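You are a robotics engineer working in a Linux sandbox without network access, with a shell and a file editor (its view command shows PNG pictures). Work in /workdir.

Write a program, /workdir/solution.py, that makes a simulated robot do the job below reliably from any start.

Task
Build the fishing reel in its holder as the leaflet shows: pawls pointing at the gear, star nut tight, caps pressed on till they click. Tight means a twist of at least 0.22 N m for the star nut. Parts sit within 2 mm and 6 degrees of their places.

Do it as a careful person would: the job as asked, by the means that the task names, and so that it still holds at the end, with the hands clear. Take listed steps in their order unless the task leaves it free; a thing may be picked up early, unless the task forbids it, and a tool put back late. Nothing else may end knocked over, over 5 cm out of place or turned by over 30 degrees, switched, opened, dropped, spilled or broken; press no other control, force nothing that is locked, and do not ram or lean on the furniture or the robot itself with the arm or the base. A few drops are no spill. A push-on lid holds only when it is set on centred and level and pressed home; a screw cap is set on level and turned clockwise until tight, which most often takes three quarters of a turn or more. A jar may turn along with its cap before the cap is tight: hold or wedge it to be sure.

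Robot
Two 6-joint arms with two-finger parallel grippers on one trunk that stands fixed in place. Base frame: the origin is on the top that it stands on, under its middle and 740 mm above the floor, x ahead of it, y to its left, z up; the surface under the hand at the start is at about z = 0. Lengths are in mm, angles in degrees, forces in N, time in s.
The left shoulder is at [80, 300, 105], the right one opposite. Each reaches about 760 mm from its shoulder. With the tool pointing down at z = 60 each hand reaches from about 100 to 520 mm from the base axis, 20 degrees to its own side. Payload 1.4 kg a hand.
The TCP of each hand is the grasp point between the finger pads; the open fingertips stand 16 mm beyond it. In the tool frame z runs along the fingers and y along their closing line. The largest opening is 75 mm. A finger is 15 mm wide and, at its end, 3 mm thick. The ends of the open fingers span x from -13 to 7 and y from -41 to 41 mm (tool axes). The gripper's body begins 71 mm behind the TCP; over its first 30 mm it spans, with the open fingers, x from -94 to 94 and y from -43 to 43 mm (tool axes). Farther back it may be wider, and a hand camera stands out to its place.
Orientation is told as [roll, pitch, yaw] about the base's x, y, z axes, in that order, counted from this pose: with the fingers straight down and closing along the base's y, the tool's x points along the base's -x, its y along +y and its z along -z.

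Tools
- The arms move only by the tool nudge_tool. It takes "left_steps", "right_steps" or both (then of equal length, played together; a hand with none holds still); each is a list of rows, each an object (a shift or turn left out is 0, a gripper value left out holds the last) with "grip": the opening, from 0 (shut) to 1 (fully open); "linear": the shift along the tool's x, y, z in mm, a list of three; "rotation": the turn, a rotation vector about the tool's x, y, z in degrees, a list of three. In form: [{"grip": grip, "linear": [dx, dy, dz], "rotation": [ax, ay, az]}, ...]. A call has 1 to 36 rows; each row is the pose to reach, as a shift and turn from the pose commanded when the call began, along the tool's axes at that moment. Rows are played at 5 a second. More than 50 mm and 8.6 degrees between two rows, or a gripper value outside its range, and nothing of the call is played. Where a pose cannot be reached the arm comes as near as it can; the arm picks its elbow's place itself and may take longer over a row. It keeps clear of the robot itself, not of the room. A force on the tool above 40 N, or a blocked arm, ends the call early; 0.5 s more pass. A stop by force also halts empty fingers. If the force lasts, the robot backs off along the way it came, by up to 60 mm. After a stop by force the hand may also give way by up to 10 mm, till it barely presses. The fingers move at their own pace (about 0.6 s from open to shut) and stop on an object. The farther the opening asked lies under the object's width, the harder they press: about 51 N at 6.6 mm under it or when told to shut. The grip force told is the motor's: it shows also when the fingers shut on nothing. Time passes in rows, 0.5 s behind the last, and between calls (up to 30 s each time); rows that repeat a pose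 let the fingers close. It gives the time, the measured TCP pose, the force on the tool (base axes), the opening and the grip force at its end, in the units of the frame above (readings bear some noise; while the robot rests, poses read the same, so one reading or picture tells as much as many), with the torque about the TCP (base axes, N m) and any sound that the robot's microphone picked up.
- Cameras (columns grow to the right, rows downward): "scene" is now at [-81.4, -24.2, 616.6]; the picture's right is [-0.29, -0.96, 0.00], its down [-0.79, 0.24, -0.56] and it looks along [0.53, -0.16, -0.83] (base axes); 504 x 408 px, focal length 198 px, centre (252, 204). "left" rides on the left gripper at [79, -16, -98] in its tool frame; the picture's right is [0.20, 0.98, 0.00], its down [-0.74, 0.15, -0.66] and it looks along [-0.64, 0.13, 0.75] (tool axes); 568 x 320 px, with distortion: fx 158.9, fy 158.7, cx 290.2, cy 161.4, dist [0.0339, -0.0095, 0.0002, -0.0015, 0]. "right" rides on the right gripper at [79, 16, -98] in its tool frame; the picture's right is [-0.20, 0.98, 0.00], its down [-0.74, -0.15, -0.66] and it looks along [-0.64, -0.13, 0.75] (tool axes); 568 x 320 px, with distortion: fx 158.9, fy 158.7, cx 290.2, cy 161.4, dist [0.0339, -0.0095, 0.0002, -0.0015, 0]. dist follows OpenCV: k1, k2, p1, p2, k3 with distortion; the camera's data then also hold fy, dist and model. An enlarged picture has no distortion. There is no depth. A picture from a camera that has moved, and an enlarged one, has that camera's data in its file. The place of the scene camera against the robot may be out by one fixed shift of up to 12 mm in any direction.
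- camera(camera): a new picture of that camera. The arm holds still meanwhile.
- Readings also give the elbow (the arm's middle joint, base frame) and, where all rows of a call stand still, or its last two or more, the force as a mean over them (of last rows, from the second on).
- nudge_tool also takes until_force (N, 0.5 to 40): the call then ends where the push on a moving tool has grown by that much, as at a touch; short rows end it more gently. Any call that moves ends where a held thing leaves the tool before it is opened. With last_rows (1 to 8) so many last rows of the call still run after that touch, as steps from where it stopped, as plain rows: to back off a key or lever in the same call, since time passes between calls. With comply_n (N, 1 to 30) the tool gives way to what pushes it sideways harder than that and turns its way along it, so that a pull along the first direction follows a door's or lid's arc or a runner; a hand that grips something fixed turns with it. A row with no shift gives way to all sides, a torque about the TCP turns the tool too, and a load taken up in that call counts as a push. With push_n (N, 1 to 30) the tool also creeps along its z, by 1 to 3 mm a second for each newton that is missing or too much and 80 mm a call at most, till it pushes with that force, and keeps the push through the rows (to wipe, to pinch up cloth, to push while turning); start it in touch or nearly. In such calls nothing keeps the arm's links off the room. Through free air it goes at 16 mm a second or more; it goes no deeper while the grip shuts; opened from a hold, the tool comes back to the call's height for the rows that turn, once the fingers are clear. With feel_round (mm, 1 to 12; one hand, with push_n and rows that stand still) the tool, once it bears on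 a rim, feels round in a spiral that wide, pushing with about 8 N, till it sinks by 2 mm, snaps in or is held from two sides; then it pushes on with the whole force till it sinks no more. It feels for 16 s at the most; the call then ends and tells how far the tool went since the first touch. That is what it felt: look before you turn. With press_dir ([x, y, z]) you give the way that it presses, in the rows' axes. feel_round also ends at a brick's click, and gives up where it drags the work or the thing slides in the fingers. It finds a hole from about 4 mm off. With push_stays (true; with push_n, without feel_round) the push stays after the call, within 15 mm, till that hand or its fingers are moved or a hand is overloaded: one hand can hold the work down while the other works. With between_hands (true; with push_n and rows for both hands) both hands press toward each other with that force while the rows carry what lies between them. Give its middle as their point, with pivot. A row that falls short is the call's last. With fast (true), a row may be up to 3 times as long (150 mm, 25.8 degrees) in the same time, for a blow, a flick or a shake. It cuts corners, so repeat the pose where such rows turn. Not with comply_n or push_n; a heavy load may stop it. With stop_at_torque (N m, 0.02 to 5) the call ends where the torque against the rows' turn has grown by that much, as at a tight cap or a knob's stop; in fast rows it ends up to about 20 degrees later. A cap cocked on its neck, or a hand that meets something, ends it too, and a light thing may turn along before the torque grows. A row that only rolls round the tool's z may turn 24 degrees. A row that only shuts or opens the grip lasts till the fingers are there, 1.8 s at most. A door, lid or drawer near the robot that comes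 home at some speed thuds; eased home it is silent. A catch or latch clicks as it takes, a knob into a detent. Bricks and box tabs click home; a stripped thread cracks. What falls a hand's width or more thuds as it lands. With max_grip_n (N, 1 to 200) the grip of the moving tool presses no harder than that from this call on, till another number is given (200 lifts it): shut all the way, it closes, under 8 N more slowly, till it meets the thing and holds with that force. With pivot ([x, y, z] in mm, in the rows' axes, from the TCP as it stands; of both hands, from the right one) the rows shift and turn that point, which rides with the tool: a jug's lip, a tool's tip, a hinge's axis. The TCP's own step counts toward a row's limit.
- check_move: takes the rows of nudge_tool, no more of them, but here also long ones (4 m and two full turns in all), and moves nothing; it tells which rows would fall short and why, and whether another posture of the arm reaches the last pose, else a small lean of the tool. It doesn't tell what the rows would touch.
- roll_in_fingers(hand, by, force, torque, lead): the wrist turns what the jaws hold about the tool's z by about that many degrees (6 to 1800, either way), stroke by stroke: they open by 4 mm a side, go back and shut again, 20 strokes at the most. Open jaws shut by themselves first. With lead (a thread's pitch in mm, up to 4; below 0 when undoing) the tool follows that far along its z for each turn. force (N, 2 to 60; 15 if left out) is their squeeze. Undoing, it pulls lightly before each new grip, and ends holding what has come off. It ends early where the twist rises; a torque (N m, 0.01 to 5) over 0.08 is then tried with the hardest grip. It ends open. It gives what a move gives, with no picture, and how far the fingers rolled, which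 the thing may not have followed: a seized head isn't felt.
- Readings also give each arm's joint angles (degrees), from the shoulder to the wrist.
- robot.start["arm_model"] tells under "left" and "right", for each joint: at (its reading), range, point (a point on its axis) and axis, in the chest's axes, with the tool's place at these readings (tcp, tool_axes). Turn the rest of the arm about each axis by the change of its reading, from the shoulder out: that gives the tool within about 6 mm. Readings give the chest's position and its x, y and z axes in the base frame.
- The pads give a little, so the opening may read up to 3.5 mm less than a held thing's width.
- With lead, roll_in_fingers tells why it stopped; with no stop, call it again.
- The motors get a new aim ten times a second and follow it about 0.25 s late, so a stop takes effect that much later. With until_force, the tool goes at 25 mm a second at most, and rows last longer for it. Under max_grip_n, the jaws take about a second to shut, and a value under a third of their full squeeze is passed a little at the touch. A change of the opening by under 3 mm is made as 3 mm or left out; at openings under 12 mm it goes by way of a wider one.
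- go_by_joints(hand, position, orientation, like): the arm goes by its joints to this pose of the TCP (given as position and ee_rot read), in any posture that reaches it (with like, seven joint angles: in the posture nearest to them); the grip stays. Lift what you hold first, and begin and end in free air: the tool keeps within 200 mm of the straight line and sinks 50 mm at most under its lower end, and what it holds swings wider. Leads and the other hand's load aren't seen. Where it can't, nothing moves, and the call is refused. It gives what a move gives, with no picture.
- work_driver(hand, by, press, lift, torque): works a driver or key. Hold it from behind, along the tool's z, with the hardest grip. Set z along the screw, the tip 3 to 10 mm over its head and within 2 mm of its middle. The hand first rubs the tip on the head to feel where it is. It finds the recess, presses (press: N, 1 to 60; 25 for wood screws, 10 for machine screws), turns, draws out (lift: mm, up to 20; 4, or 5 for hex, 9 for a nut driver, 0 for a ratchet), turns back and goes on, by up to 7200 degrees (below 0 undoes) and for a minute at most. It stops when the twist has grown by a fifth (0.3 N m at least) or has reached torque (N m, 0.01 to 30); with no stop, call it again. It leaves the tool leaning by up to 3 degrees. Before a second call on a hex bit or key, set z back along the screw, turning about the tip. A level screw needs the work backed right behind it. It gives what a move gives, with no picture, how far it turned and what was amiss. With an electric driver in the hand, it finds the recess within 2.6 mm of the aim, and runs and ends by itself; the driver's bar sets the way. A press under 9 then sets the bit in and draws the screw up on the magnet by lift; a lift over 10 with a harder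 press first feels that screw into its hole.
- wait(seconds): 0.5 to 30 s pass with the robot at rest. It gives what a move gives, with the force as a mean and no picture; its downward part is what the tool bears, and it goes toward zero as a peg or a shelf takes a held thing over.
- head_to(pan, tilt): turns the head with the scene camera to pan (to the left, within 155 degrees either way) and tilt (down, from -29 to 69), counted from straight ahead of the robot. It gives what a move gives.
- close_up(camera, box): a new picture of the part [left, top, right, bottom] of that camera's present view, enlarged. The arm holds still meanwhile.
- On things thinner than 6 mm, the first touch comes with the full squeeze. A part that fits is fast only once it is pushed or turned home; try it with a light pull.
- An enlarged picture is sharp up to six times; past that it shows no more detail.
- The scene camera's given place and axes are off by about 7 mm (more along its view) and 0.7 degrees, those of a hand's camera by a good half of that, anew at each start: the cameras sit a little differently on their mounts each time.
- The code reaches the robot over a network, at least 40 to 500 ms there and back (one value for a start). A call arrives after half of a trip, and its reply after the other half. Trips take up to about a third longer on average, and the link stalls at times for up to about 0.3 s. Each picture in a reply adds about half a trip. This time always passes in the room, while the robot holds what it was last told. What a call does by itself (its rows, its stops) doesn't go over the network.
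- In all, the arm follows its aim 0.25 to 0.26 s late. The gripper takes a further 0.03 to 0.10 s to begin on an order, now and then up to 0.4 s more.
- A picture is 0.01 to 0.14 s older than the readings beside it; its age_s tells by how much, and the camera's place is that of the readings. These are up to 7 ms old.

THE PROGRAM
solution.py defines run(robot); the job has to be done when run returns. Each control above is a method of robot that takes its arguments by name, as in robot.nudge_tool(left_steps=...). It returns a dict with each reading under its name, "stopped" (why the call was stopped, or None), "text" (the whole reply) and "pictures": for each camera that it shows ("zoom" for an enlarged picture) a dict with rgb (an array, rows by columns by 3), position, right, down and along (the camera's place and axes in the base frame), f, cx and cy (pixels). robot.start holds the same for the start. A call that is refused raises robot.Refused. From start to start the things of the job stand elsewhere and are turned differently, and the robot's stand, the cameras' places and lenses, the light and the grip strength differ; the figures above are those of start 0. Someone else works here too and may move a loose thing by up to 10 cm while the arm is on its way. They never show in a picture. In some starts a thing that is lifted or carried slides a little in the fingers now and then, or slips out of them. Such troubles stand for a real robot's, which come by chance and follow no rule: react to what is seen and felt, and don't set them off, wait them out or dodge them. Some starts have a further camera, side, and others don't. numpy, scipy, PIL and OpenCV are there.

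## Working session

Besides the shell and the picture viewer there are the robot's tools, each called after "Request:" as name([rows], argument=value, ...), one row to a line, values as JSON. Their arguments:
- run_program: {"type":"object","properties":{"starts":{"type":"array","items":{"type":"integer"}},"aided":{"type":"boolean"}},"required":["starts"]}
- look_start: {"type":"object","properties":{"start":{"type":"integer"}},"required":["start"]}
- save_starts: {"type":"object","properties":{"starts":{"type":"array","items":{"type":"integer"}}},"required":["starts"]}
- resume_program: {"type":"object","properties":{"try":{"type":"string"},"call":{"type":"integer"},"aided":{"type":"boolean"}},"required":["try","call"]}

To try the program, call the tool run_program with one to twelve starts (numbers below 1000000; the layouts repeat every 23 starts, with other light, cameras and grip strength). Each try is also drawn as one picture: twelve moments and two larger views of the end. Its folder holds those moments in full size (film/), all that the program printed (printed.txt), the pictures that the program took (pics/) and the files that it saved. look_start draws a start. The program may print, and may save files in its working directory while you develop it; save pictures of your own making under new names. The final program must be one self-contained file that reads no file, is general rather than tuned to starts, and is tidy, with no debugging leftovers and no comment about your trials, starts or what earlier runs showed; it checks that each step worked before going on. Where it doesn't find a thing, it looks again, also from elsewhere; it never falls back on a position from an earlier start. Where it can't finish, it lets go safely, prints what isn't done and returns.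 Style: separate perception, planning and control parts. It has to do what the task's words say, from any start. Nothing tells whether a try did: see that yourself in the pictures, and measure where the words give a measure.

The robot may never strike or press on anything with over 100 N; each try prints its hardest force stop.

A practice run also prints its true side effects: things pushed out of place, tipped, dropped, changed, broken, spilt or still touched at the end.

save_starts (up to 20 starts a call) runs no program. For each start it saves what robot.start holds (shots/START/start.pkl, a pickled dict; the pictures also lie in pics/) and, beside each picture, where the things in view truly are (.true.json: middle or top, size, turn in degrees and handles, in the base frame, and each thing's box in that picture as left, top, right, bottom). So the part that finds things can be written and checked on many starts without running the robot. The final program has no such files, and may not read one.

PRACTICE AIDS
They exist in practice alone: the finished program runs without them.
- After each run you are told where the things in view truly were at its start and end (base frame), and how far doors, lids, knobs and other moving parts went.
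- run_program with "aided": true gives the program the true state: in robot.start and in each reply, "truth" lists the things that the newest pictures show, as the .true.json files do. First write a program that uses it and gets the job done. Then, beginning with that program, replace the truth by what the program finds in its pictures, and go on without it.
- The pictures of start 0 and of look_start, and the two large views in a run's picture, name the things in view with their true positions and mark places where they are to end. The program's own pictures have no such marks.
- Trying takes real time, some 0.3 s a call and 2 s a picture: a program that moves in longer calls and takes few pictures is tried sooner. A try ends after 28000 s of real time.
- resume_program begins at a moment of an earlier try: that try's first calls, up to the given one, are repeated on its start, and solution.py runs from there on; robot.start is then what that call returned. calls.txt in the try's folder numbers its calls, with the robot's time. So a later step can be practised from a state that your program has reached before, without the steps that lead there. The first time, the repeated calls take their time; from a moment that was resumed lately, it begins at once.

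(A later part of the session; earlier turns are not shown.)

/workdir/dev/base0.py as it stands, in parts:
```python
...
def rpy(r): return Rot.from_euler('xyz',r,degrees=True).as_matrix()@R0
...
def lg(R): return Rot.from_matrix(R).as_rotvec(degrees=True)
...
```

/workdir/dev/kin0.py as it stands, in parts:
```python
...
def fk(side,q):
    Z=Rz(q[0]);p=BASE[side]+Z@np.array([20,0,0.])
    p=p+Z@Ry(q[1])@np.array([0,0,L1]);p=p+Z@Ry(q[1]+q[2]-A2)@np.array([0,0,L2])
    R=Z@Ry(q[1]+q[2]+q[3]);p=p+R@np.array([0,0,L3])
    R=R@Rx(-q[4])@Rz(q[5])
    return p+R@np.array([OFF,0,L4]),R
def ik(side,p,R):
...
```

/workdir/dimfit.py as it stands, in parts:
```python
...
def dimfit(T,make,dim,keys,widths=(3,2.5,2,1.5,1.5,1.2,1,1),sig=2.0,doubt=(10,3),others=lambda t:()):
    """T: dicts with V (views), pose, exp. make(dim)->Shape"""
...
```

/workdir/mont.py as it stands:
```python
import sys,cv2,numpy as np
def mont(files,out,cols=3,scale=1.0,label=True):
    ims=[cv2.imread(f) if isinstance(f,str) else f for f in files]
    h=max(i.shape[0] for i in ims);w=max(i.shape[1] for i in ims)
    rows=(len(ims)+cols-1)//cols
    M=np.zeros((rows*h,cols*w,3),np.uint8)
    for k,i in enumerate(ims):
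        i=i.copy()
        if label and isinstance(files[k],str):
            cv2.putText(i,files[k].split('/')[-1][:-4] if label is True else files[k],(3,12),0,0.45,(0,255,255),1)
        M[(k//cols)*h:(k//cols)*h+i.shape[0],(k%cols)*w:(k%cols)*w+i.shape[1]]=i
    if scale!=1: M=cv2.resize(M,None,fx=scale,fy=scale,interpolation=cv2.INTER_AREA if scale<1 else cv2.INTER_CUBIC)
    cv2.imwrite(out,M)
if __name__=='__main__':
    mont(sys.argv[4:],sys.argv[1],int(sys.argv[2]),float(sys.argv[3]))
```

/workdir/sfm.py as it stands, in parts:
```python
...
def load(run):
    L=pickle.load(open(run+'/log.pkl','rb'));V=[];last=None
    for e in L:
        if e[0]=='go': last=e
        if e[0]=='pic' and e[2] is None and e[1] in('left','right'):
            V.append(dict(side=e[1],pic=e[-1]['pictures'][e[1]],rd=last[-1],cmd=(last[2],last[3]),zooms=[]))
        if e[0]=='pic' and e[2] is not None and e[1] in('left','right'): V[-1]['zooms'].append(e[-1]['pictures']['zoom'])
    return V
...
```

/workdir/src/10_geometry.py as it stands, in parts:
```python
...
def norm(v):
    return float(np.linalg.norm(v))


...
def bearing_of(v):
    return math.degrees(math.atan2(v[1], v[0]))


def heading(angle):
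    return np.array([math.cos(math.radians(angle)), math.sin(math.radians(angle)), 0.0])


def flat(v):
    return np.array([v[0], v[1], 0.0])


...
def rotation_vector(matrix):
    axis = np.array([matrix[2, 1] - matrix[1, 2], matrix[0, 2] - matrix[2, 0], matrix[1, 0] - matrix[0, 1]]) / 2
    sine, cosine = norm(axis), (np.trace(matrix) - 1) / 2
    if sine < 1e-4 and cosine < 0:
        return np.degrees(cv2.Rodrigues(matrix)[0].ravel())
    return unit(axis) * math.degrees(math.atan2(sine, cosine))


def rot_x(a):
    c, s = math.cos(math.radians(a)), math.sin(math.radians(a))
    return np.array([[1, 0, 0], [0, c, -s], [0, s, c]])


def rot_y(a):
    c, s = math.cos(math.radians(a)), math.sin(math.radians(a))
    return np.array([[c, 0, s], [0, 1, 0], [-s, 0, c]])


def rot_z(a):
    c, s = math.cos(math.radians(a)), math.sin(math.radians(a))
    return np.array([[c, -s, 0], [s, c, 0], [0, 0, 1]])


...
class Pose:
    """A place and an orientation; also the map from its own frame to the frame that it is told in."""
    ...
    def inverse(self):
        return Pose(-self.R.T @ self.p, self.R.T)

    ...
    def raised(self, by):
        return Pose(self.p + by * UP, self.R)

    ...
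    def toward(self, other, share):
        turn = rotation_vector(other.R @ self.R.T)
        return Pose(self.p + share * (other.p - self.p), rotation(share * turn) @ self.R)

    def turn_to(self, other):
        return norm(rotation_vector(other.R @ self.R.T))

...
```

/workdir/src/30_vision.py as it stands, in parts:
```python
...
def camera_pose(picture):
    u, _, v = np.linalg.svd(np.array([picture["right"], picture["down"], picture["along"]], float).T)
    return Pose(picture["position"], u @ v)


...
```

```bash
cd /workdir && cat >> lab.py <<'E'
NAMES={'reel back plate':'plate','check pawl':'pawl','ratchet gear':'gear','ball bearing':'bearing','line spool':'spool','cork washer':'washer','pressure plate':'pplate','spacer sleeve':'sleeve','reel handle':'handle','line guard':'guard','star nut':'star','spindle cap':'scap','handle cap':'hcap'}
def truth(s):
    th={}
    for f in glob.glob(f'/workdir/shots/{s}/pics/*.true.json'):
        for t in json.load(open(f))['things']: th[(t['name'],tuple(t['centre']))]=t
    return list(th.values())
E
cat > t9.py <<'E'
from lab import *
import collections
C=collections.Counter();ims=[]
for s in range(23):
    im=np.full((330,420,3),255,'u1');k=0.27
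    P=lambda x,y:(int(210-y*k),int(270-x*k))
    for y in(300,-300):
        for r,c in((50,0),(465,200),(680,200)): cv2.circle(im,P(60,y),int(r*k),(c,c,c),1)
    cv2.circle(im,P(0,0),6,(0,0,0),-1)
    for t in truth(s):
        C[t['name'],tuple(t['size'])]+=1;x,y,_=t['centre'];a,b,h=t['size'];n=NAMES.get(t['name'])
        pts=np.array([P(*(rot_z(t['yaw'])@[i*a/2,j*b/2,0]+[x,y,0])[:2]) for i,j in((1,1),(1,-1),(-1,-1),(-1,1))])
        cv2.polylines(im,[pts],True,(255,0,0) if n else (0,0,255),1)
        cv2.putText(im,(n or t['name'])[:4],P(x,y-10),0,.35,(0,0,0),1)
    cv2.putText(im,str(s),(5,20),0,.7,(0,0,0),2);cv2.rectangle(im,(0,0),(419,329),(0,0,0));ims.append(im)
print(C)
mont(ims,'v/a.png',4)
E
python3 t9.py
```

```text
Counter({('reel handle', (18.0, 18.0, 25.0)): 42, ('handle cap', (16.0, 16.0, 13.0)): 42, ('ball bearing', (24.0, 24.0, 8.0)): 39, ('check pawl', (22.0, 15.0, 9.0)): 24, ('reel back plate', (120.0, 162.0, 98.0)): 23, ('line spool', (108.0, 108.0, 57.0)): 23, ('cork washer', (34.0, 34.0, 3.0)): 23, ('line guard', (50.0, 14.0, 41.0)): 23, ('ratchet gear', (37.0, 37.0, 9.0)): 22, ('pressure plate', (34.0, 34.0, 8.0)): 22, ('spacer sleeve', (20.0, 20.0, 12.0)): 22, ('spindle cap', (19.0, 19.0, 13.0)): 20, ('star nut', (44.0, 38.0, 11.0)): 17, ('sea line box', (220.0, 110.0, 110.0)): 7, ('washer rest', (60.0, 50.0, 15.0)): 6, ('reel grease box', (140.0, 70.0, 60.0)): 6, ('leaflet', (420.0, 193.0, 265.0)): 4})
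```

View /workdir/v/a.png

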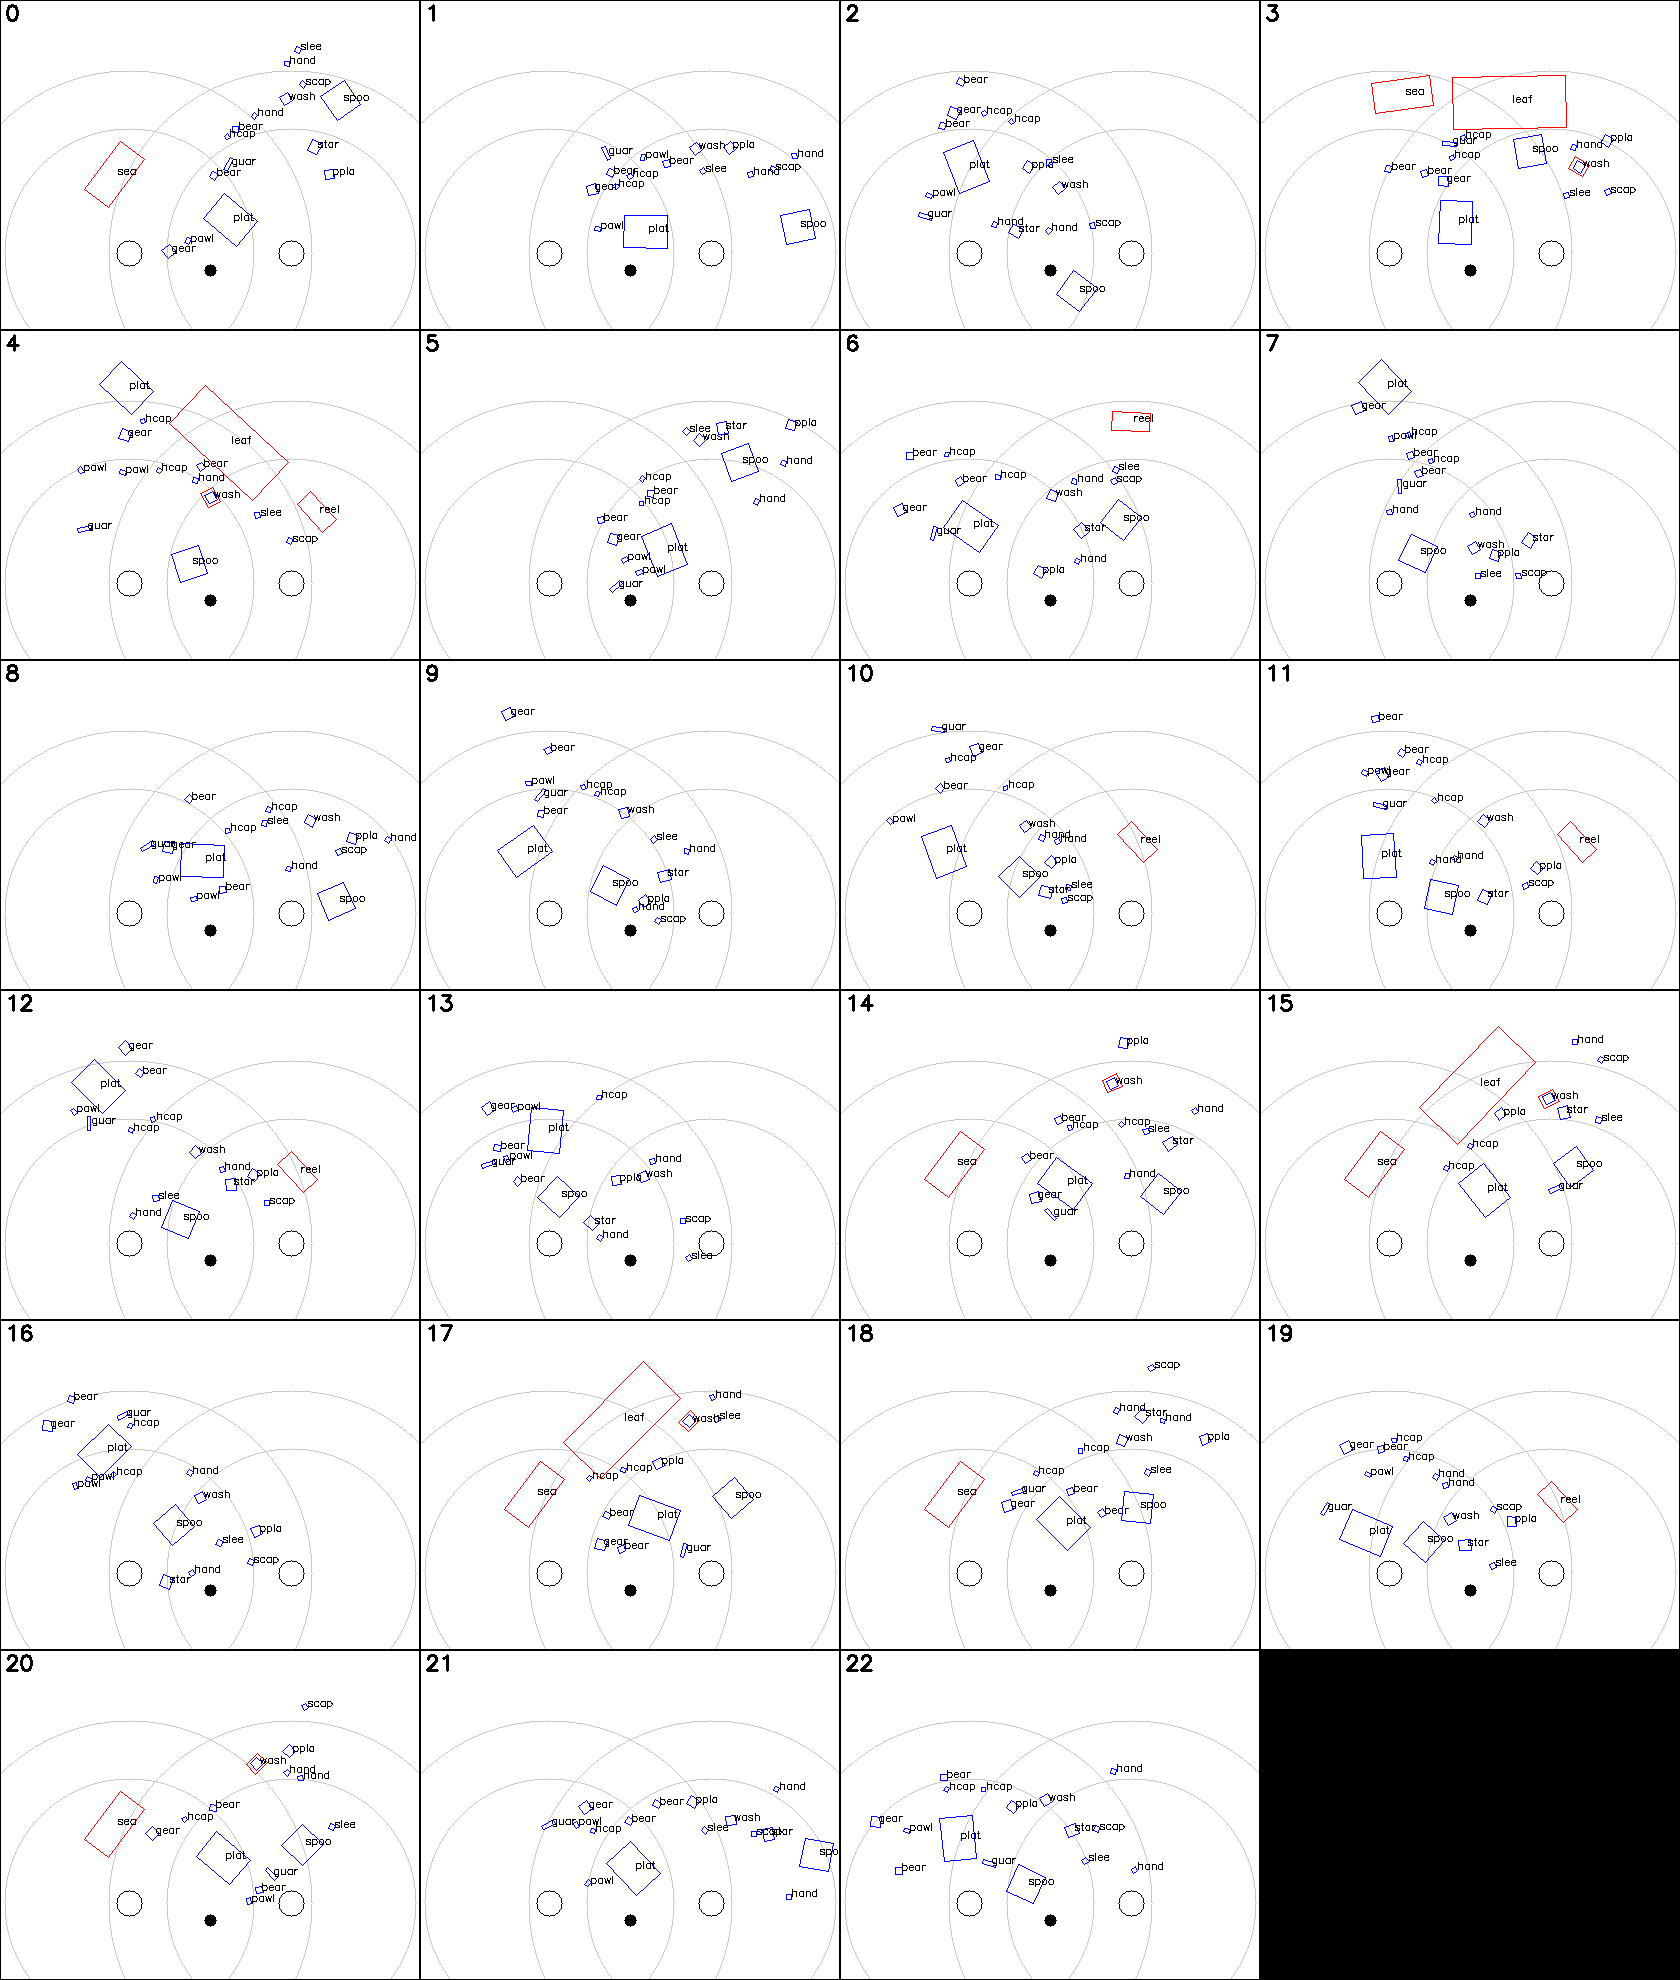

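```bash
cd /workdir && ls runs/009_start20 runs/009_start20/film runs/; python3 -c "
import cv2,glob
from mont import mont
f=sorted(glob.glob('runs/009_start20/film/*'))
print([cv2.imread(x).shape for x in f[-3:]])
mont([f[3],f[-1]],'v/a.png',2)"
```

```text
runs/:
003_start1
004_start0
005_start0
006_start0
007_start19
008_start22
008_start45
009_start0
009_start20

runs/009_start20:
calls.txt
film
film.png
log.pkl
pics
printed.txt
solution.py

runs/009_start20/film:
00_0s.png
01_6s.png
02_18s.png
03_23s.png
04_31s.png
05_44s.png
06_50s.png
07_63s.png
08_70s.png
09_75s.png
10_87s.png
11_92s.png
[(400, 640, 3), (400, 640, 3), (400, 640, 3)]
```

View /workdir/runs/009_start20/film.png

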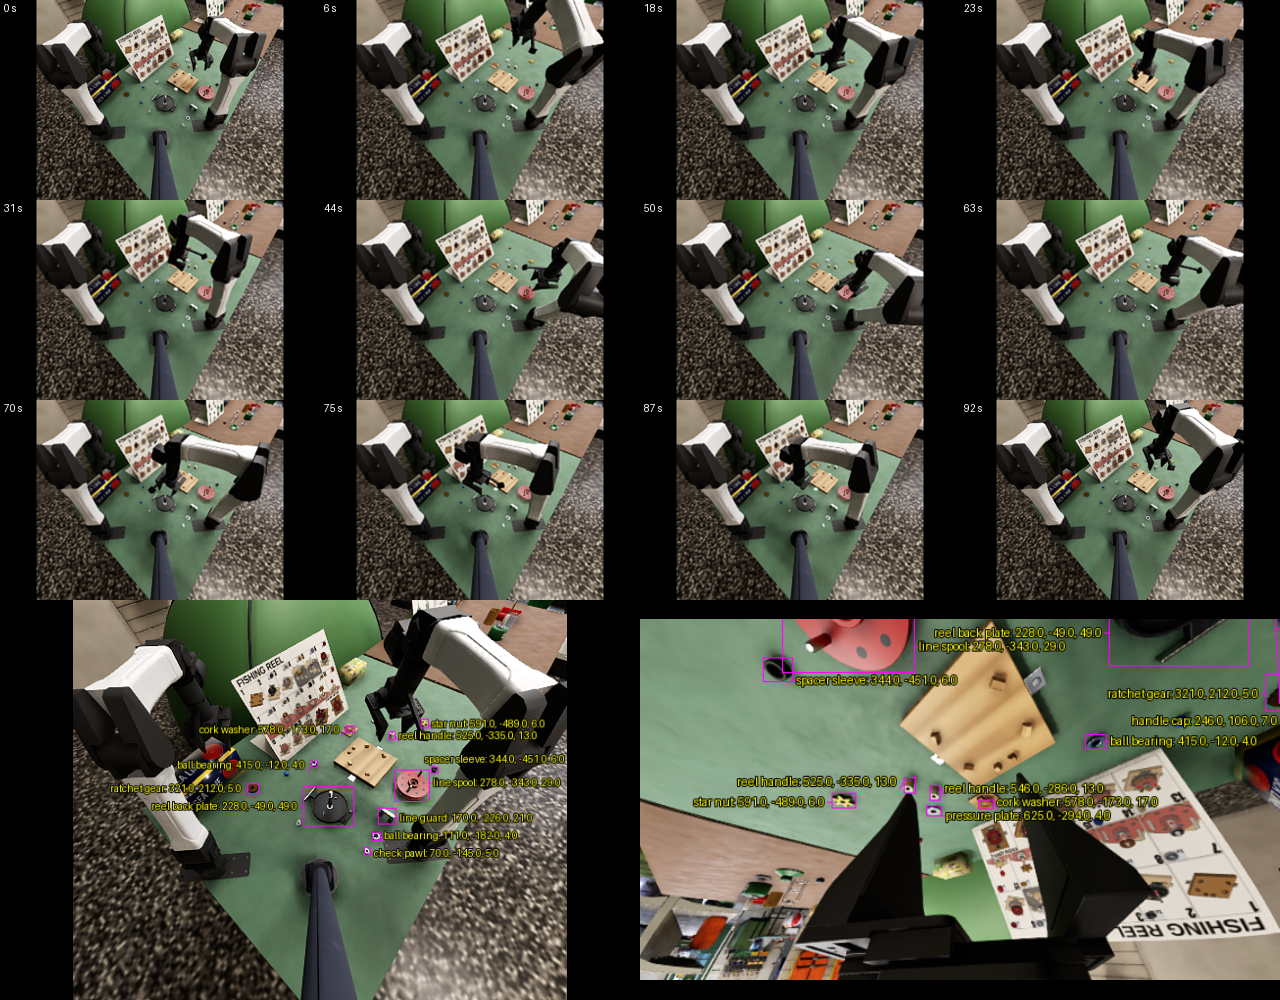

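```bash
cd /workdir
df -h /workdir | tail -1; du -sh runs shots; cat > t10.py <<'E'
exec(open('dev/base0.py').read());exec(open('dev/kin0.py').read())
import glob
np.set_printoptions(precision=2,suppress=True,linewidth=160)
def jac(side,q):
    p,R=fk(side,q);J=np.zeros((6,6))
    for i in range(6):
        e=np.zeros(6);e[i]=.01;p2,R2=fk(side,q+e);J[:3,i]=(p2-p)/1000/np.radians(.01);J[3:,i]=lg(R2@R.T)/.01
    return J
X=[];Y=[];Q=[]
for run in ('runs/007_start19','runs/009_start0','runs/009_start20'):
    for e in pickle.load(open(run+'/log.pkl','rb')):
        if e[0]!='go': continue
        _,s,p,R,r=e;qc=ik(s,p,R);qm=ik(s,r[s+'_position'],rpy(r[s+'_ee_rot']))
        if qc is None or qm is None: continue
        F=np.concatenate([r[s+'_force'],r[s+'_ft_torque']]);X.append(qc-qm);Y.append(-jac(s,qm).T@F);Q.append(qm)
X=np.array(X);Y=np.array(Y);print(len(X))
import matplotlib
E
python3 - <<'E'
exec(open('/workdir/t10.py').read().replace('import matplotlib',''))
im=np.full((600,1200,3),255,'u1')
for i in range(6):
    x,y=X[:,i],Y[:,i];k=np.polyfit(np.radians(x),y,1);print(i,k,np.std(y-np.polyval(k,np.radians(x))),np.percentile(x,[5,25,50,75,95]))
    sx=190/np.abs(x).max();sy=140/np.abs(y).max();ox,oy=200+400*(i%3),150+300*(i//3)
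    cv2.line(im,(ox-190,oy),(ox+190,oy),(200,200,200));cv2.line(im,(ox,oy-140),(ox,oy+140),(200,200,200))
    cv2.putText(im,'q%d x%.2f y%.2f'%(i,190/sx,140/sy),(ox-190,oy-125),0,.5,(0,0,0))
    for a,b in zip(x,y): cv2.circle(im,(int(ox+a*sx),int(oy-b*sy)),2,(255,0,0),-1)
cv2.imwrite('/workdir/v/a.png',im)
E
```

```text
/dev/vda        252G  1.9G   80G   3% /
319M	runs
71M	shots
136
0 [12.57 -0.01] 0.19921793139663965 [-0.35 -0.09  0.11  0.32  0.48]
1 [-10.52  -0.08] 0.36055090901579484 [-1.22 -0.74 -0.37  0.57  1.02]
2 [32.18  0.02] 0.5810325863011568 [-1.26 -0.76 -0.12  0.5   1.12]
3 [-23.91  -0.01] 0.5264994979851675 [-0.74 -0.3   0.04  0.41  0.72]
4 [1.17 0.01] 0.10288942154220665 [-0.45 -0.13  0.05  0.21  0.4 ]
5 [ 0.2  -0.01] 0.0710956182016512 [-0.58 -0.35 -0.15  0.32  0.7 ]
```

```bash
cd /workdir && python3 - <<'E'
s=open('/workdir/t10.py').read().replace('import matplotlib','').replace("Y.append(-jac(s,qm).T@F)","J=jac(s,qm);Y.append(np.concatenate([J[:3].T@F[:3],J[3:].T@F[3:]]))")
exec(s)
for i in range(6):
    A=np.column_stack([Y[:,i],Y[:,6+i],np.ones(len(X))]);k=np.linalg.lstsq(A,X[:,i],rcond=None)[0];print(i,k,np.std(X[:,i]-A@k),X[:,i].std(),Y[:,i].std(),Y[:,6+i].std())
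T=Y[:,:6]+Y[:,6:]
print(np.corrcoef(X.T,T.T)[:6,6:])
E
grep -h "^go" runs/004_start0/printed.txt | head -5; cat exp/e1.py | head -30; sed -n 1,12p runs/005_start0/calls.txt
```

```text
136
0 [-0.48 -0.96  0.1 ] 0.29798328165588345 0.31584701375385704 0.2084650953736772 0.029753801623871434
1 [ 0.94  5.48 -0.21] 0.7109109273712952 0.7765863039354246 0.4056416173891438 0.03271525290688218
2 [-0.84 -5.89 -0.06] 0.6440677100338564 0.85450799886591 0.7718971815485025 0.03271525290689156
3 [ 0.18 -3.77  0.03] 0.42164649454401143 0.46561229222330164 0.5772695964851795 0.032715252906899604
4 [ 0.2  -4.93 -0.01] 0.21619316400024155 0.25441721717178506 0.09993092617193143 0.026803165605131688
5 [  0.41 -11.59  -0.13] 1.636601192649748 1.673212266154746 0.06324820396661525 0.0300510467050586
[[-0.33  0.04  0.08  0.05 -0.28 -0.06]
 [-0.15  0.37  0.59  0.64 -0.02  0.2 ]
 [ 0.22 -0.56 -0.64 -0.56  0.01 -0.2 ]
 [-0.24  0.4   0.43  0.35 -0.05  0.22]
 [ 0.09 -0.04 -0.1  -0.09 -0.05  0.03]
 [ 0.07 -0.08 -0.1  -0.07  0.04 -0.08]]
def run(robot):
    a=Arm(robot,'right')
    r=a.go()
    print(r['text'])
    a.go(a.p+[0,0,60])
    print(shot(robot,'right').keys())
    # look at the leaflet
    a.go([400,-230,200],rpy([0,0,45]))
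    shot(robot,'right')
    a.go([450,-160,190],rpy([0,-10,48]))
    shot(robot,'right')
    for x in (100,230,360):
        for y in (20,100):
            shot(robot,'right',[x,y,x+142,y+80])
    a.go([400,-230,120],rpy([0,0,0]))
    shot(robot,'right')
    for k in range(6):
        a.go(a.p+[1,0,0])
    for k in range(6):
        a.go(a.p+[-1,0,0])
    for k in range(6):
        a.go(a.p+[0,1,0])
    for k in range(6):
        a.go(a.p+[0,-1,0])
    for k in range(6):
        a.go(a.p+[0,0,2])
    for k in range(6):
        a.go(a.p+[0,0,-2])
    print(robot.wait(seconds=3)['text'])
    save()
1 0.8 s nudge_tool
2 1.8 s nudge_tool
3 1.9 s camera
4 3.4 s nudge_tool
5 3.5 s camera
6 4.8 s nudge_tool
7 4.9 s camera
8 5.0 s close_up
9 5.2 s close_up
10 5.4 s close_up
11 5.6 s close_up
12 5.7 s close_up
```

```bash
cd /workdir && cat > src/50_kinematics.py <<'E'

# ======================================================================================================
# Planning: the arm's kinematics
# ======================================================================================================

SIDES = ("left", "right")
SHOULDER_OUT, UPPER_ARM, FOREARM, FOREARM_BEND, WRIST_LINK = 20.0, 264.0, 252.24, 13.76, 74.0
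WRIST_TO_TCP = np.array([44.0, 0.0, 166.4])
LOWEST_JOINTS = np.array([-148.0, -88.0, 2.0, -88.0, -88.0, -118.0])
HIGHEST_JOINTS = np.array([148.0, 118.0, 175.0, 88.0, 88.0, 118.0])


def tool_axes(direction, lean=0.0, roll=0.0):
    """Fingers down with the camera looking along a compass direction, then leant that way, then rolled."""
    return rot_z(direction) @ rot_y(-lean) @ rot_z(roll) @ TOOL_DOWN


class Linkage:
    """One arm. Its joints: turn, shoulder, elbow, wrist pitch, wrist swing, wrist roll."""

    def __init__(self, side):
        self.side = side
        self.sign = 1 if side == "left" else -1
        self.base = np.array([60.0, 300.0 * self.sign, 105.0])

    def chain(self, q):
        """The shoulder, elbow, pitch and wrist points, and the tool's pose."""
        turn = rot_z(q[0])
        shoulder = self.base + SHOULDER_OUT * turn[:, 0]
        elbow = shoulder + UPPER_ARM * turn @ rot_y(q[1])[:, 2]
        pitch = elbow + FOREARM * turn @ rot_y(q[1] + q[2] - FOREARM_BEND)[:, 2]
        link = turn @ rot_y(q[1] + q[2] + q[3])
        wrist = pitch + WRIST_LINK * link[:, 2]
        axes = link @ rot_x(-q[4]) @ rot_z(q[5])
        return shoulder, elbow, pitch, wrist, Pose(wrist + axes @ WRIST_TO_TCP, axes)

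    def tool(self, q):
        return self.chain(q)[4]

    def solve(self, pose):
        """Joint angles for a pose, and by how much the arm is too short for it."""
        wrist = pose.p - pose.R @ WRIST_TO_TCP - self.base
        turn = bearing_of(wrist)
        axes = rot_z(-turn) @ pose.R
        swing = math.degrees(math.asin(np.clip(axes[1, 2], -1, 1)))
        slope = math.degrees(math.atan2(axes[0, 2], axes[2, 2])) % 360
        link = rot_y(slope)
        roll = bearing_of(rot_x(swing) @ link.T @ axes[:, 0])
        out = math.hypot(wrist[0], wrist[1]) - SHOULDER_OUT - WRIST_LINK * link[0, 2]
        up = wrist[2] - WRIST_LINK * link[2, 2]
        span = math.hypot(out, up)
        bend = math.acos(np.clip((span ** 2 - UPPER_ARM ** 2 - FOREARM ** 2) / (2 * UPPER_ARM * FOREARM), -1, 1))
        shoulder = math.degrees(math.atan2(out, up)
                                - math.atan2(FOREARM * math.sin(bend), UPPER_ARM + FOREARM * math.cos(bend)))
        elbow = math.degrees(bend) + FOREARM_BEND
        return np.array([turn, shoulder, elbow, slope - shoulder - elbow, swing, roll]), span - UPPER_ARM - FOREARM

    def joints(self, pose, margin=1.0):
        """Joint angles for a pose, or None where it is nearer to a limit than the margin."""
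        q, short = self.solve(pose)
        inside = np.all(q > LOWEST_JOINTS + margin) and np.all(q < HIGHEST_JOINTS - margin)
        return q if inside and short < -margin else None

    def jacobian(self, q):
        """The tool's shift (m) and turn (rad) for a radian of each joint."""
        shoulder, elbow, pitch, wrist, tool = self.chain(q)
        across = heading(q[0] + 90)
        swing = -rot_z(q[0]) @ rot_y(q[1] + q[2] + q[3])[:, 0]
        axes = np.array([UP, across, across, across, swing, tool.axis])
        points = np.array([self.base, shoulder, elbow, pitch, wrist, wrist])
        return np.vstack([np.cross(axes, tool.p - points).T / 1000, axes.T])

    def reach_to(self, point):
        return norm(flat(point - self.base))

    def direction_to(self, point):
        return bearing_of(point - self.base)
E
cat > dev/x0.py <<'E'
import pickle,time
LOG=[]
def save(): pickle.dump(LOG,open('log.pkl','wb'))
np.set_printoptions(precision=2,suppress=True,linewidth=170)
def read_pose(r,s):
    e=r[s+'_ee_rot'];return Pose(r[s+'_position'],rot_z(e[2])@rot_y(e[1])@rot_x(e[0])@TOOL_DOWN)
class XArm:
    def __init__(s,robot,side):
        s.r=robot;s.side=side;s.k=Linkage(side);s.take(robot.start);s.aim=s.pose
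        s.mount=s.pose.inverse()@camera_pose(robot.start['pictures'][side]);s.pic=robot.start['pictures'][side]
    def take(s,r): s.last=r;s.pose=read_pose(r,s.side);s.q=s.k.solve(s.pose)[0];s.F=np.array(r.get(s.side+'_mean force',r[s.side+'_force']))
    def play(s,poses,grip=None,**kw):
        for i in range(0,len(poses),36):
            ch=poses[i:i+36];b=s.aim.inverse()
            rows=[dict(linear=(b@p).p.tolist(),rotation=rotation_vector((b@p).R).tolist()) for p in ch]
            if grip is not None: rows[0]['grip']=grip
            s.take(s.r.nudge_tool(**{s.side+'_steps':rows},**kw));s.aim=ch[-1]
            if s.last['stopped'] or 'out of reach' in s.last['text'] or 'would meet' in s.last['text']:
                print('!!',s.last['text'].split('\n')[0][:300],s.last['stopped']);s.aim=s.pose;return False
        return True
    def jp(s,q0,q1,step=45,astep=8):
        for n in range(1,300):
            P=[s.k.tool(q0+(q1-q0)*k/n) for k in range(n+1)]
            if all(norm(a.p-b.p)<step and a.turn_to(b)<astep for a,b in zip(P,P[1:])): return P[1:]
    def jgo(s,q,hold=1,step=45,**kw):
        if isinstance(q,Pose): q=s.k.solve(q)[0]
        P=s.jp(s.k.solve(s.aim)[0],np.array(q,float),step);return s.play(P+[P[-1]]*hold,**kw)
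    def line(s,p,step=10,hold=0,**kw):
        n=max(1,math.ceil(norm(p.p-s.aim.p)/step),math.ceil(p.turn_to(s.aim)/7));return s.play([s.aim.toward(p,k/n) for k in list(range(1,n+1))+[n]*hold],**kw)
    def zoom(s,P,z,tag=None):
        c=(s.pose@s.mount).inverse()(P);u,v=159*c[:2]/c[2]+[290,161];a,b=284/z,160/z;u=np.clip(u,a,568-a);v=np.clip(v,b,320-b)
        r=s.r.close_up(camera=s.side,box=[float(x) for x in(u-a,v-b,u+a,v+b)]);p=dict(r['pictures']['zoom'])
        LOG.append(dict(tag=tag,side=s.side,pic=p,tool=(s.pose.p,s.pose.R),gap=s.last[s.side+'_finger_gap'],truth=r.get('truth')));return p
E
cat > exp/e6.py <<'E'
def run(robot):
    a=XArm(robot,'right');H=np.array([395,-215,16.])
    a.zoom(a.pose([0,0,-15]),2.4,'fingers')
    for T in (Pose([370,-222,75],tool_axes(15,5,0)),Pose([375,-240,75],tool_axes(70,5,0)),Pose([250,-330,60],tool_axes(-9,0,0))):
        qt=a.k.joints(T);print('target',qt)
        down=a.k.joints(T.raised(-1))-qt;print('down',down)
        for name,back in(('A',1.0),('B',2.0)):
            sgn=np.where(down>=-0.004,1,-1);qb=np.where(np.abs(down)*15>back,down*15,sgn*back);c=np.zeros(6)
            for it in range(4):
                n=5
                a.jgo(qt+c-qb,hold=0) if it==0 else None
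                a.play([a.k.tool(qt+c-qb*k/n) for k in [n//2,n,n]+list(range(n-1,-1,-1))])
                e=a.q-qt;print(name,it,'dp',a.pose.p-T.p,'dq',e,'c',c);c-=e
                if T.p[0]>300: a.zoom(H,1.6,name)
            for k in range(3):
                a.play([a.k.tool(qt+c+e+down*(2*k+j)) for j in(1,2)]);print('   down',a.pose.p-T.p)
        c=np.zeros(6)
        for it in range(3):
            a.play([a.k.tool(qt+c+sgn*A*(-1)**k) for k,A in enumerate(np.linspace(2.5,0,11))])
            e=a.q-qt;print('D',it,'dp',a.pose.p-T.p,'dq',e,'c',c);c-=e
            if T.p[0]>300: a.zoom(H,1.6,'D')
    a.line(a.aim,grip=0,hold=4)
    for T in (Pose([260,-330,16],tool_axes(-9,0,0)),Pose([230,-420,16],tool_axes(30,0,0))):
        a.jgo(T.raised(30));a.line(T.raised(5),step=5)
        for d in (0,-5,-10,-15,-20,-25,-30,-20,-10,0,10):
            a.line(T.raised(d),step=3,hold=3);qc=a.k.solve(a.aim)[0];J=a.k.jacobian(a.q)
            print('press',d,a.pose.p-T.p,'F',a.F,'dq',qc-a.q,'tau',J[:3].T@a.F)
        a.line(T.raised(30))
    save()
E
cat > mk.sh <<'E'
#!/bin/bash
# mk.sh [exp files...] : build solution.py from src + extras
cd /workdir; cat src/*.py "$@" > solution.py; python3 -c "compile(open('solution.py').read(),'s','exec')"; wc -l solution.py
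E
chmod +x mk.sh; ./mk.sh dev/x0.py exp/e6.py
```

```text
676 solution.py
```

Request:
run_program(starts=[0])

```text
start 0: the program crashed; ended at 28 s after 26 calls; force stops 0; side effects: none; picture: runs/010_start0/film.png
truly, at the start (base frame, mm): reel back plate middle [184.0, -76.0, 49.0], turned 140.0 degrees; check pawl middle [107.0, 82.0, 5.0], turned -32.0 degrees; ratchet gear middle [70.0, 152.0, 5.0], turned 41.0 degrees; ball bearing middle [520.0, -95.0, 4.0], turned 180.0 degrees; line spool middle [628.0, -484.0, 29.0], turned 125.0 degrees; ball bearing middle [349.0, -14.0, 4.0], turned -120.0 degrees; cork washer middle [633.0, -281.0, 17.0], turned -59.0 degrees; pressure plate middle [353.0, -442.0, 4.0], turned 97.0 degrees; spacer sleeve middle [815.0, -326.0, 6.0], turned -22.0 degrees; reel handle middle [764.0, -285.0, 13.0], turned 85.0 degrees; reel handle middle [571.0, -165.0, 13.0], turned -42.0 degrees; line guard middle [391.0, -70.0, 21.0], turned 149.0 degrees; star nut middle [455.0, -388.0, 6.0], turned 153.0 degrees; spindle cap middle [687.0, -345.0, 7.0], turned 49.0 degrees; handle cap middle [493.0, -63.0, 7.0], turned 124.0 degrees; sea line box middle [354.0, 354.0, 55.0], turned -37.0 degrees
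truly, at the end (base frame, mm): reel back plate middle [184.0, -76.0, 49.0], turned 140.0 degrees; check pawl middle [107.0, 82.0, 5.0], turned -32.0 degrees; check pawl middle [315.0, 48.0, 5.0], turned 146.0 degrees; ratchet gear middle [70.0, 152.0, 5.0], turned 41.0 degrees; ball bearing middle [520.0, -95.0, 4.0], turned 180.0 degrees; line spool middle [628.0, -484.0, 29.0], turned 125.0 degrees; ball bearing middle [349.0, -14.0, 4.0], turned -120.0 degrees; cork washer middle [633.0, -281.0, 17.0], turned -59.0 degrees; pressure plate middle [353.0, -442.0, 4.0], turned 97.0 degrees; spacer sleeve middle [815.0, -326.0, 6.0], turned -22.0 degrees; reel handle middle [764.0, -285.0, 13.0], turned 85.0 degrees; reel handle middle [571.0, -165.0, 13.0], turned -42.0 degrees; line guard middle [391.0, -70.0, 21.0], turned 149.0 degrees; star nut middle [455.0, -388.0, 6.0], turned 153.0 degrees; handle cap middle [493.0, -63.0, 7.0], turned 124.0 degrees; sea line box middle [354.0, 354.0, 55.0], turned -37.0 degrees
target [14.2  16.17 96.77 62.06  0.07 -0.8 ]
down [ 0.    0.04  0.18 -0.22  0.    0.  ]
A 0 dp [ 0.6 -2.   3. ] dq [-0.29 -0.18 -0.47  0.55 -0.06 -0.39] c [0. 0. 0. 0. 0. 0.]
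A 1 dp [0.6 0.9 0.8] dq [ 0.23 -0.23  0.08 -0.25 -0.2   0.03] c [ 0.29  0.18  0.47 -0.55  0.06  0.39]
A 2 dp [-0.1 -0.2  0.5] dq [-0.09  0.05 -0.16  0.22  0.09  0.11] c [ 0.06  0.4   0.39 -0.3   0.26  0.36]
A 3 dp [ 0.2 -0.5 -0.2] dq [-0.01  0.02  0.02 -0.04 -0.22  0.19] c [ 0.15  0.36  0.56 -0.52  0.17  0.25]
   down [ 0.3  0.1 -2.1]
   down [ 0.1 -0.2 -3.3]
   down [ 0.1  0.  -5.2]
B 0 dp [ 1.6 -1.9  4.8] dq [-0.17 -0.49 -0.52  0.41 -0.36 -0.27] c [0. 0. 0. 0. 0. 0.]
B 1 dp [ 0.  -0.4  0.3] dq [-0.01 -0.13  0.09 -0.06 -0.09 -0.11] c [ 0.17  0.49  0.52 -0.41  0.36  0.27]
B 2 dp [-0.2 -0.3  0.6] dq [-0.14 -0.17  0.07  0.    0.21 -0.04] c [ 0.18  0.61  0.44 -0.34  0.45  0.38]
B 3 dp [-1.2  1.  -1.4] dq [ 0.36  0.04  0.3  -0.13 -0.32  0.26] c [ 0.33  0.78  0.37 -0.34  0.25  0.42]
   down [-0.4  1.6 -2.9]
   down [-0.5  1.5 -5.3]
   down [-0.1  1.6 -6.2]
Traceback (most recent call last):
  File "solution.py", line 666, in run
    a.play([a.k.tool(qt+c+sgn*A*(-1)**k) for k,A in enumerate(np.linspace(2.5,0,11))])
    ~~~~~~^^^^^^^^^^^^^^^^^^^^^^^^^^^^^^^^^^^^^^^^^^^^^^^^^^^^^^^^^^^^^^^^^^^^^^^^^^^^
  File "solution.py", line 631, in play
    s.take(s.r.nudge_tool(**{s.side+'_steps':rows},**kw));s.aim=ch[-1]
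           ~~~~~~~~~~~~~~^^^^^^^^^^^^^^^^^^^^^^^^^^^^^^^
Refused: row 2 steps farther than a row can; nothing moved
```

```bash
cd /workdir && cat > exp/e6.py <<'E'
def run(robot):
    a=XArm(robot,'right');H=np.array([395,-215,16.]);rng=np.random.default_rng(0)
    a.zoom(a.pose([0,0,-15]),2.4,'fingers')
    for T in (Pose([370,-222,85],tool_axes(15,5,0)),Pose([375,-240,85],tool_axes(70,5,0))):
        qt=a.k.joints(T);down=a.k.joints(T.raised(-1))-qt;sgn=np.where(down>=-0.004,1,-1)
        qb=np.where(np.abs(down)*12>1.5,down*12,sgn*1.5);a.jgo(qt)
        for name,pat in(('step',[1,1,0]),('two',[1,1,.5,0]),('slow',[1,1,.8,.6,.4,.2,0]),('dither',[A*(-1)**k for k,A in enumerate(np.linspace(1,0,9))]),('dither2',[A*(-1)**(k//2) for k,A in enumerate(np.linspace(.8,0,17))]),('ease',[1,1,.3,.1,0])):
            E=[];P=[]
            for it in range(6):
                c=rng.normal(0,.15,6)
                a.play([a.k.tool(qt+c-qb*k) for k in pat]);E.append(a.q-qt-c);P.append(a.pose.p-a.aim.p)
                if it<3 and name in('step','dither'): a.zoom(H,1.6,name)
            print(name,'dq',np.mean(E,0),np.std(E,0),'dp',np.mean(P,0),np.std(P,0))
    a.line(a.aim,grip=0,hold=4)
    for T in (Pose([260,-330,16],tool_axes(-9,0,0)),Pose([230,-420,16],tool_axes(30,0,0))):
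        a.jgo(T.raised(50));a.line(T.raised(5),step=5)
        for d in (0,-5,-10,-15,-20,-25,-30,-20,-10,0,10):
            a.line(T.raised(d),step=3,hold=3);qc=a.k.solve(a.aim)[0];J=a.k.jacobian(a.q)
            print('press',d,a.pose.p-T.p,'F',a.F,'dq',qc-a.q,'tau',J[:3].T@a.F)
        a.line(T.raised(50))
    save()
E
./mk.sh dev/x0.py exp/e6.py
```

```text
668 solution.py
```

Request:
run_program(starts=[0])

```text
start 0: the program ran to its end; ended at 213 s after 116 calls; force stops 0; side effects: none; picture: runs/011_start0/film.png
truly, at the start (base frame, mm): reel back plate middle [184.0, -76.0, 49.0], turned 140.0 degrees; check pawl middle [107.0, 82.0, 5.0], turned -32.0 degrees; ratchet gear middle [70.0, 152.0, 5.0], turned 41.0 degrees; ball bearing middle [520.0, -95.0, 4.0], turned 180.0 degrees; line spool middle [628.0, -484.0, 29.0], turned 125.0 degrees; ball bearing middle [349.0, -14.0, 4.0], turned -120.0 degrees; cork washer middle [633.0, -281.0, 17.0], turned -59.0 degrees; pressure plate middle [353.0, -442.0, 4.0], turned 97.0 degrees; spacer sleeve middle [815.0, -326.0, 6.0], turned -22.0 degrees; reel handle middle [764.0, -285.0, 13.0], turned 85.0 degrees; reel handle middle [571.0, -165.0, 13.0], turned -42.0 degrees; line guard middle [391.0, -70.0, 21.0], turned 149.0 degrees; star nut middle [455.0, -388.0, 6.0], turned 153.0 degrees; spindle cap middle [687.0, -345.0, 7.0], turned 49.0 degrees; handle cap middle [493.0, -63.0, 7.0], turned 124.0 degrees; sea line box middle [354.0, 354.0, 55.0], turned -37.0 degrees
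truly, at the end (base frame, mm): reel back plate middle [184.0, -76.0, 49.0], turned 140.0 degrees; check pawl middle [107.0, 82.0, 5.0], turned -32.0 degrees; check pawl middle [315.0, 48.0, 5.0], turned 146.0 degrees; ratchet gear middle [70.0, 152.0, 5.0], turned 41.0 degrees; ball bearing middle [520.0, -95.0, 4.0], turned 180.0 degrees; line spool middle [628.0, -484.0, 29.0], turned 125.0 degrees; ball bearing middle [349.0, -14.0, 4.0], turned -120.0 degrees; cork washer middle [633.0, -281.0, 17.0], turned -59.0 degrees; pressure plate middle [353.0, -442.0, 4.0], turned 97.0 degrees; spacer sleeve middle [815.0, -326.0, 6.0], turned -22.0 degrees; reel handle middle [764.0, -285.0, 13.0], turned 85.0 degrees; reel handle middle [571.0, -165.0, 13.0], turned -42.0 degrees; line guard middle [391.0, -70.0, 21.0], turned 149.0 degrees; star nut middle [455.0, -388.0, 6.0], turned 153.0 degrees; handle cap middle [256.0, 100.0, 7.0], turned -21.0 degrees; handle cap middle [493.0, -63.0, 7.0], turned 124.0 degrees
-1.75  0.31 -0.03 -0.01]
press -15 [ 3.2  0.9 -0.6] F [ 0.64  0.5  12.99] dq [-0.24  1.42  2.34 -3.36 -0.2   0.06] tau [ 0.12 -2.46 -2.58  0.41  0.11  0.03]
press -20 [ 3.2  1.1 -0.8] F [ 1.41 -0.27 18.81] dq [-0.28  2.04  2.97 -4.61 -0.2   0.02] tau [-0.01 -3.61 -3.95  0.45  0.01  0.  ]
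press -25 [ 3.1  0.8 -0.7] F [ 0.13 -0.18 23.05] dq [-0.21  2.73  3.6  -5.94 -0.2   0.09] tau [-0.03 -4.28 -4.28  0.94 -0.01 -0.  ]
press -30 [ 2.1  1.3 -1.4] F [ 0.61 -0.2  26.68] dq [-0.29  3.38  4.05 -7.23 -0.2   0.01] tau [-0.02 -4.97 -5.08  1.    0.   -0.  ]
press -20 [ 3.3  1.  -0.5] F [ 0.28 -0.13 18.41] dq [-0.24  2.05  3.03 -4.68 -0.2  -0.04] tau [-0.02 -3.44 -3.48  0.71  0.   -0.  ]
press -10 [ 3.2  1.  -0.3] F [ 0.37  0.64 11.54] dq [-0.24  0.95  1.62 -2.07 -0.2  -0.04] tau [ 0.14 -2.16 -2.22  0.42  0.12  0.03]
press 0 [2.6 1.  0.1] F [0.73 0.64 2.3 ] dq [-0.22 -0.12  0.22  0.3  -0.2  -0.02] tau [ 0.15 -0.48 -0.64 -0.05  0.13  0.03]
press 10 [-2.2  1.9  6.2] F [-0.21  0.45 -1.  ] dq [-0.26 -0.64 -0.48  0.32 -0.21 -0.06] tau [0.08 0.2  0.28 0.02 0.07 0.02]
press 0 [1.6 0.  2.9] F [ 0.06 -0.13  1.02] dq [-0.19  0.55  0.28 -0.25  0.04 -0.29] tau [-0.02 -0.2  -0.25 -0.   -0.05 -0.01]
press -5 [ 1.6 -0.1  0.1] F [-0.1   0.83  3.81] dq [-0.17  0.81  0.6  -0.83  0.04 -0.27] tau [ 0.13 -0.67 -0.62  0.19 -0.02  0.03]
press -10 [ 1.4 -0.5 -0.1] F [0.65 1.59 9.12] dq [-0.04  1.37  1.31 -2.1   0.04 -0.24] tau [ 0.35 -1.69 -1.82  0.23 -0.04  0.04]
press -15 [ 1.5 -0.4 -0.3] F [ 0.19  2.29 13.46] dq [-0.14  1.91  2.03 -3.41  0.12 -0.34] tau [ 0.42 -2.44 -2.45  0.5  -0.13  0.08]
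press -20 [ 1.8 -0.4 -0.5] F [ 0.35  3.62 18.79] dq [-0.37  2.51  2.67 -4.61  0.41 -0.57] tau [ 0.66 -3.4  -3.38  0.72 -0.13  0.12]
press -25 [ 1.8 -0.4 -0.7] F [ 0.75  4.75 24.03] dq [-0.47  3.2   3.27 -5.87  0.55 -0.67] tau [ 0.91 -4.36 -4.41  0.87 -0.13  0.15]
press -30 [ 0.4  0.2 -2.9] F [ 0.57  5.   28.1 ] dq [-0.57  3.38  3.76 -7.17  0.72 -0.87] tau [ 0.92 -5.05 -5.02  1.1  -0.27  0.17]
press -20 [ 1.7 -0.4 -0.6] F [ 0.83  3.43 21.09] dq [-0.55  2.53  2.59 -4.51  0.69 -0.84] tau [ 0.69 -3.87 -4.03  0.65 -0.22  0.1 ]
press -10 [ 1.7 -0.4 -0.2] F [ 0.43  2.53 11.49] dq [-0.55  1.29  1.26 -1.93  0.69 -0.84] tau [ 0.49 -2.08 -2.09  0.42 -0.02  0.08]
press 0 [ 1.6 -0.1  0.2] F [-0.06  1.15  0.72] dq [-0.62  0.22 -0.2   0.59  0.69 -0.81] tau [ 0.19 -0.09  0.04  0.14  0.14  0.04]
press 10 [-2.7  1.1  6.2] F [-0.03  0.33 -0.94] dq [-0.27 -0.35 -0.76  0.55  0.46 -0.48] tau [0.05 0.18 0.25 0.01 0.08 0.01]
```

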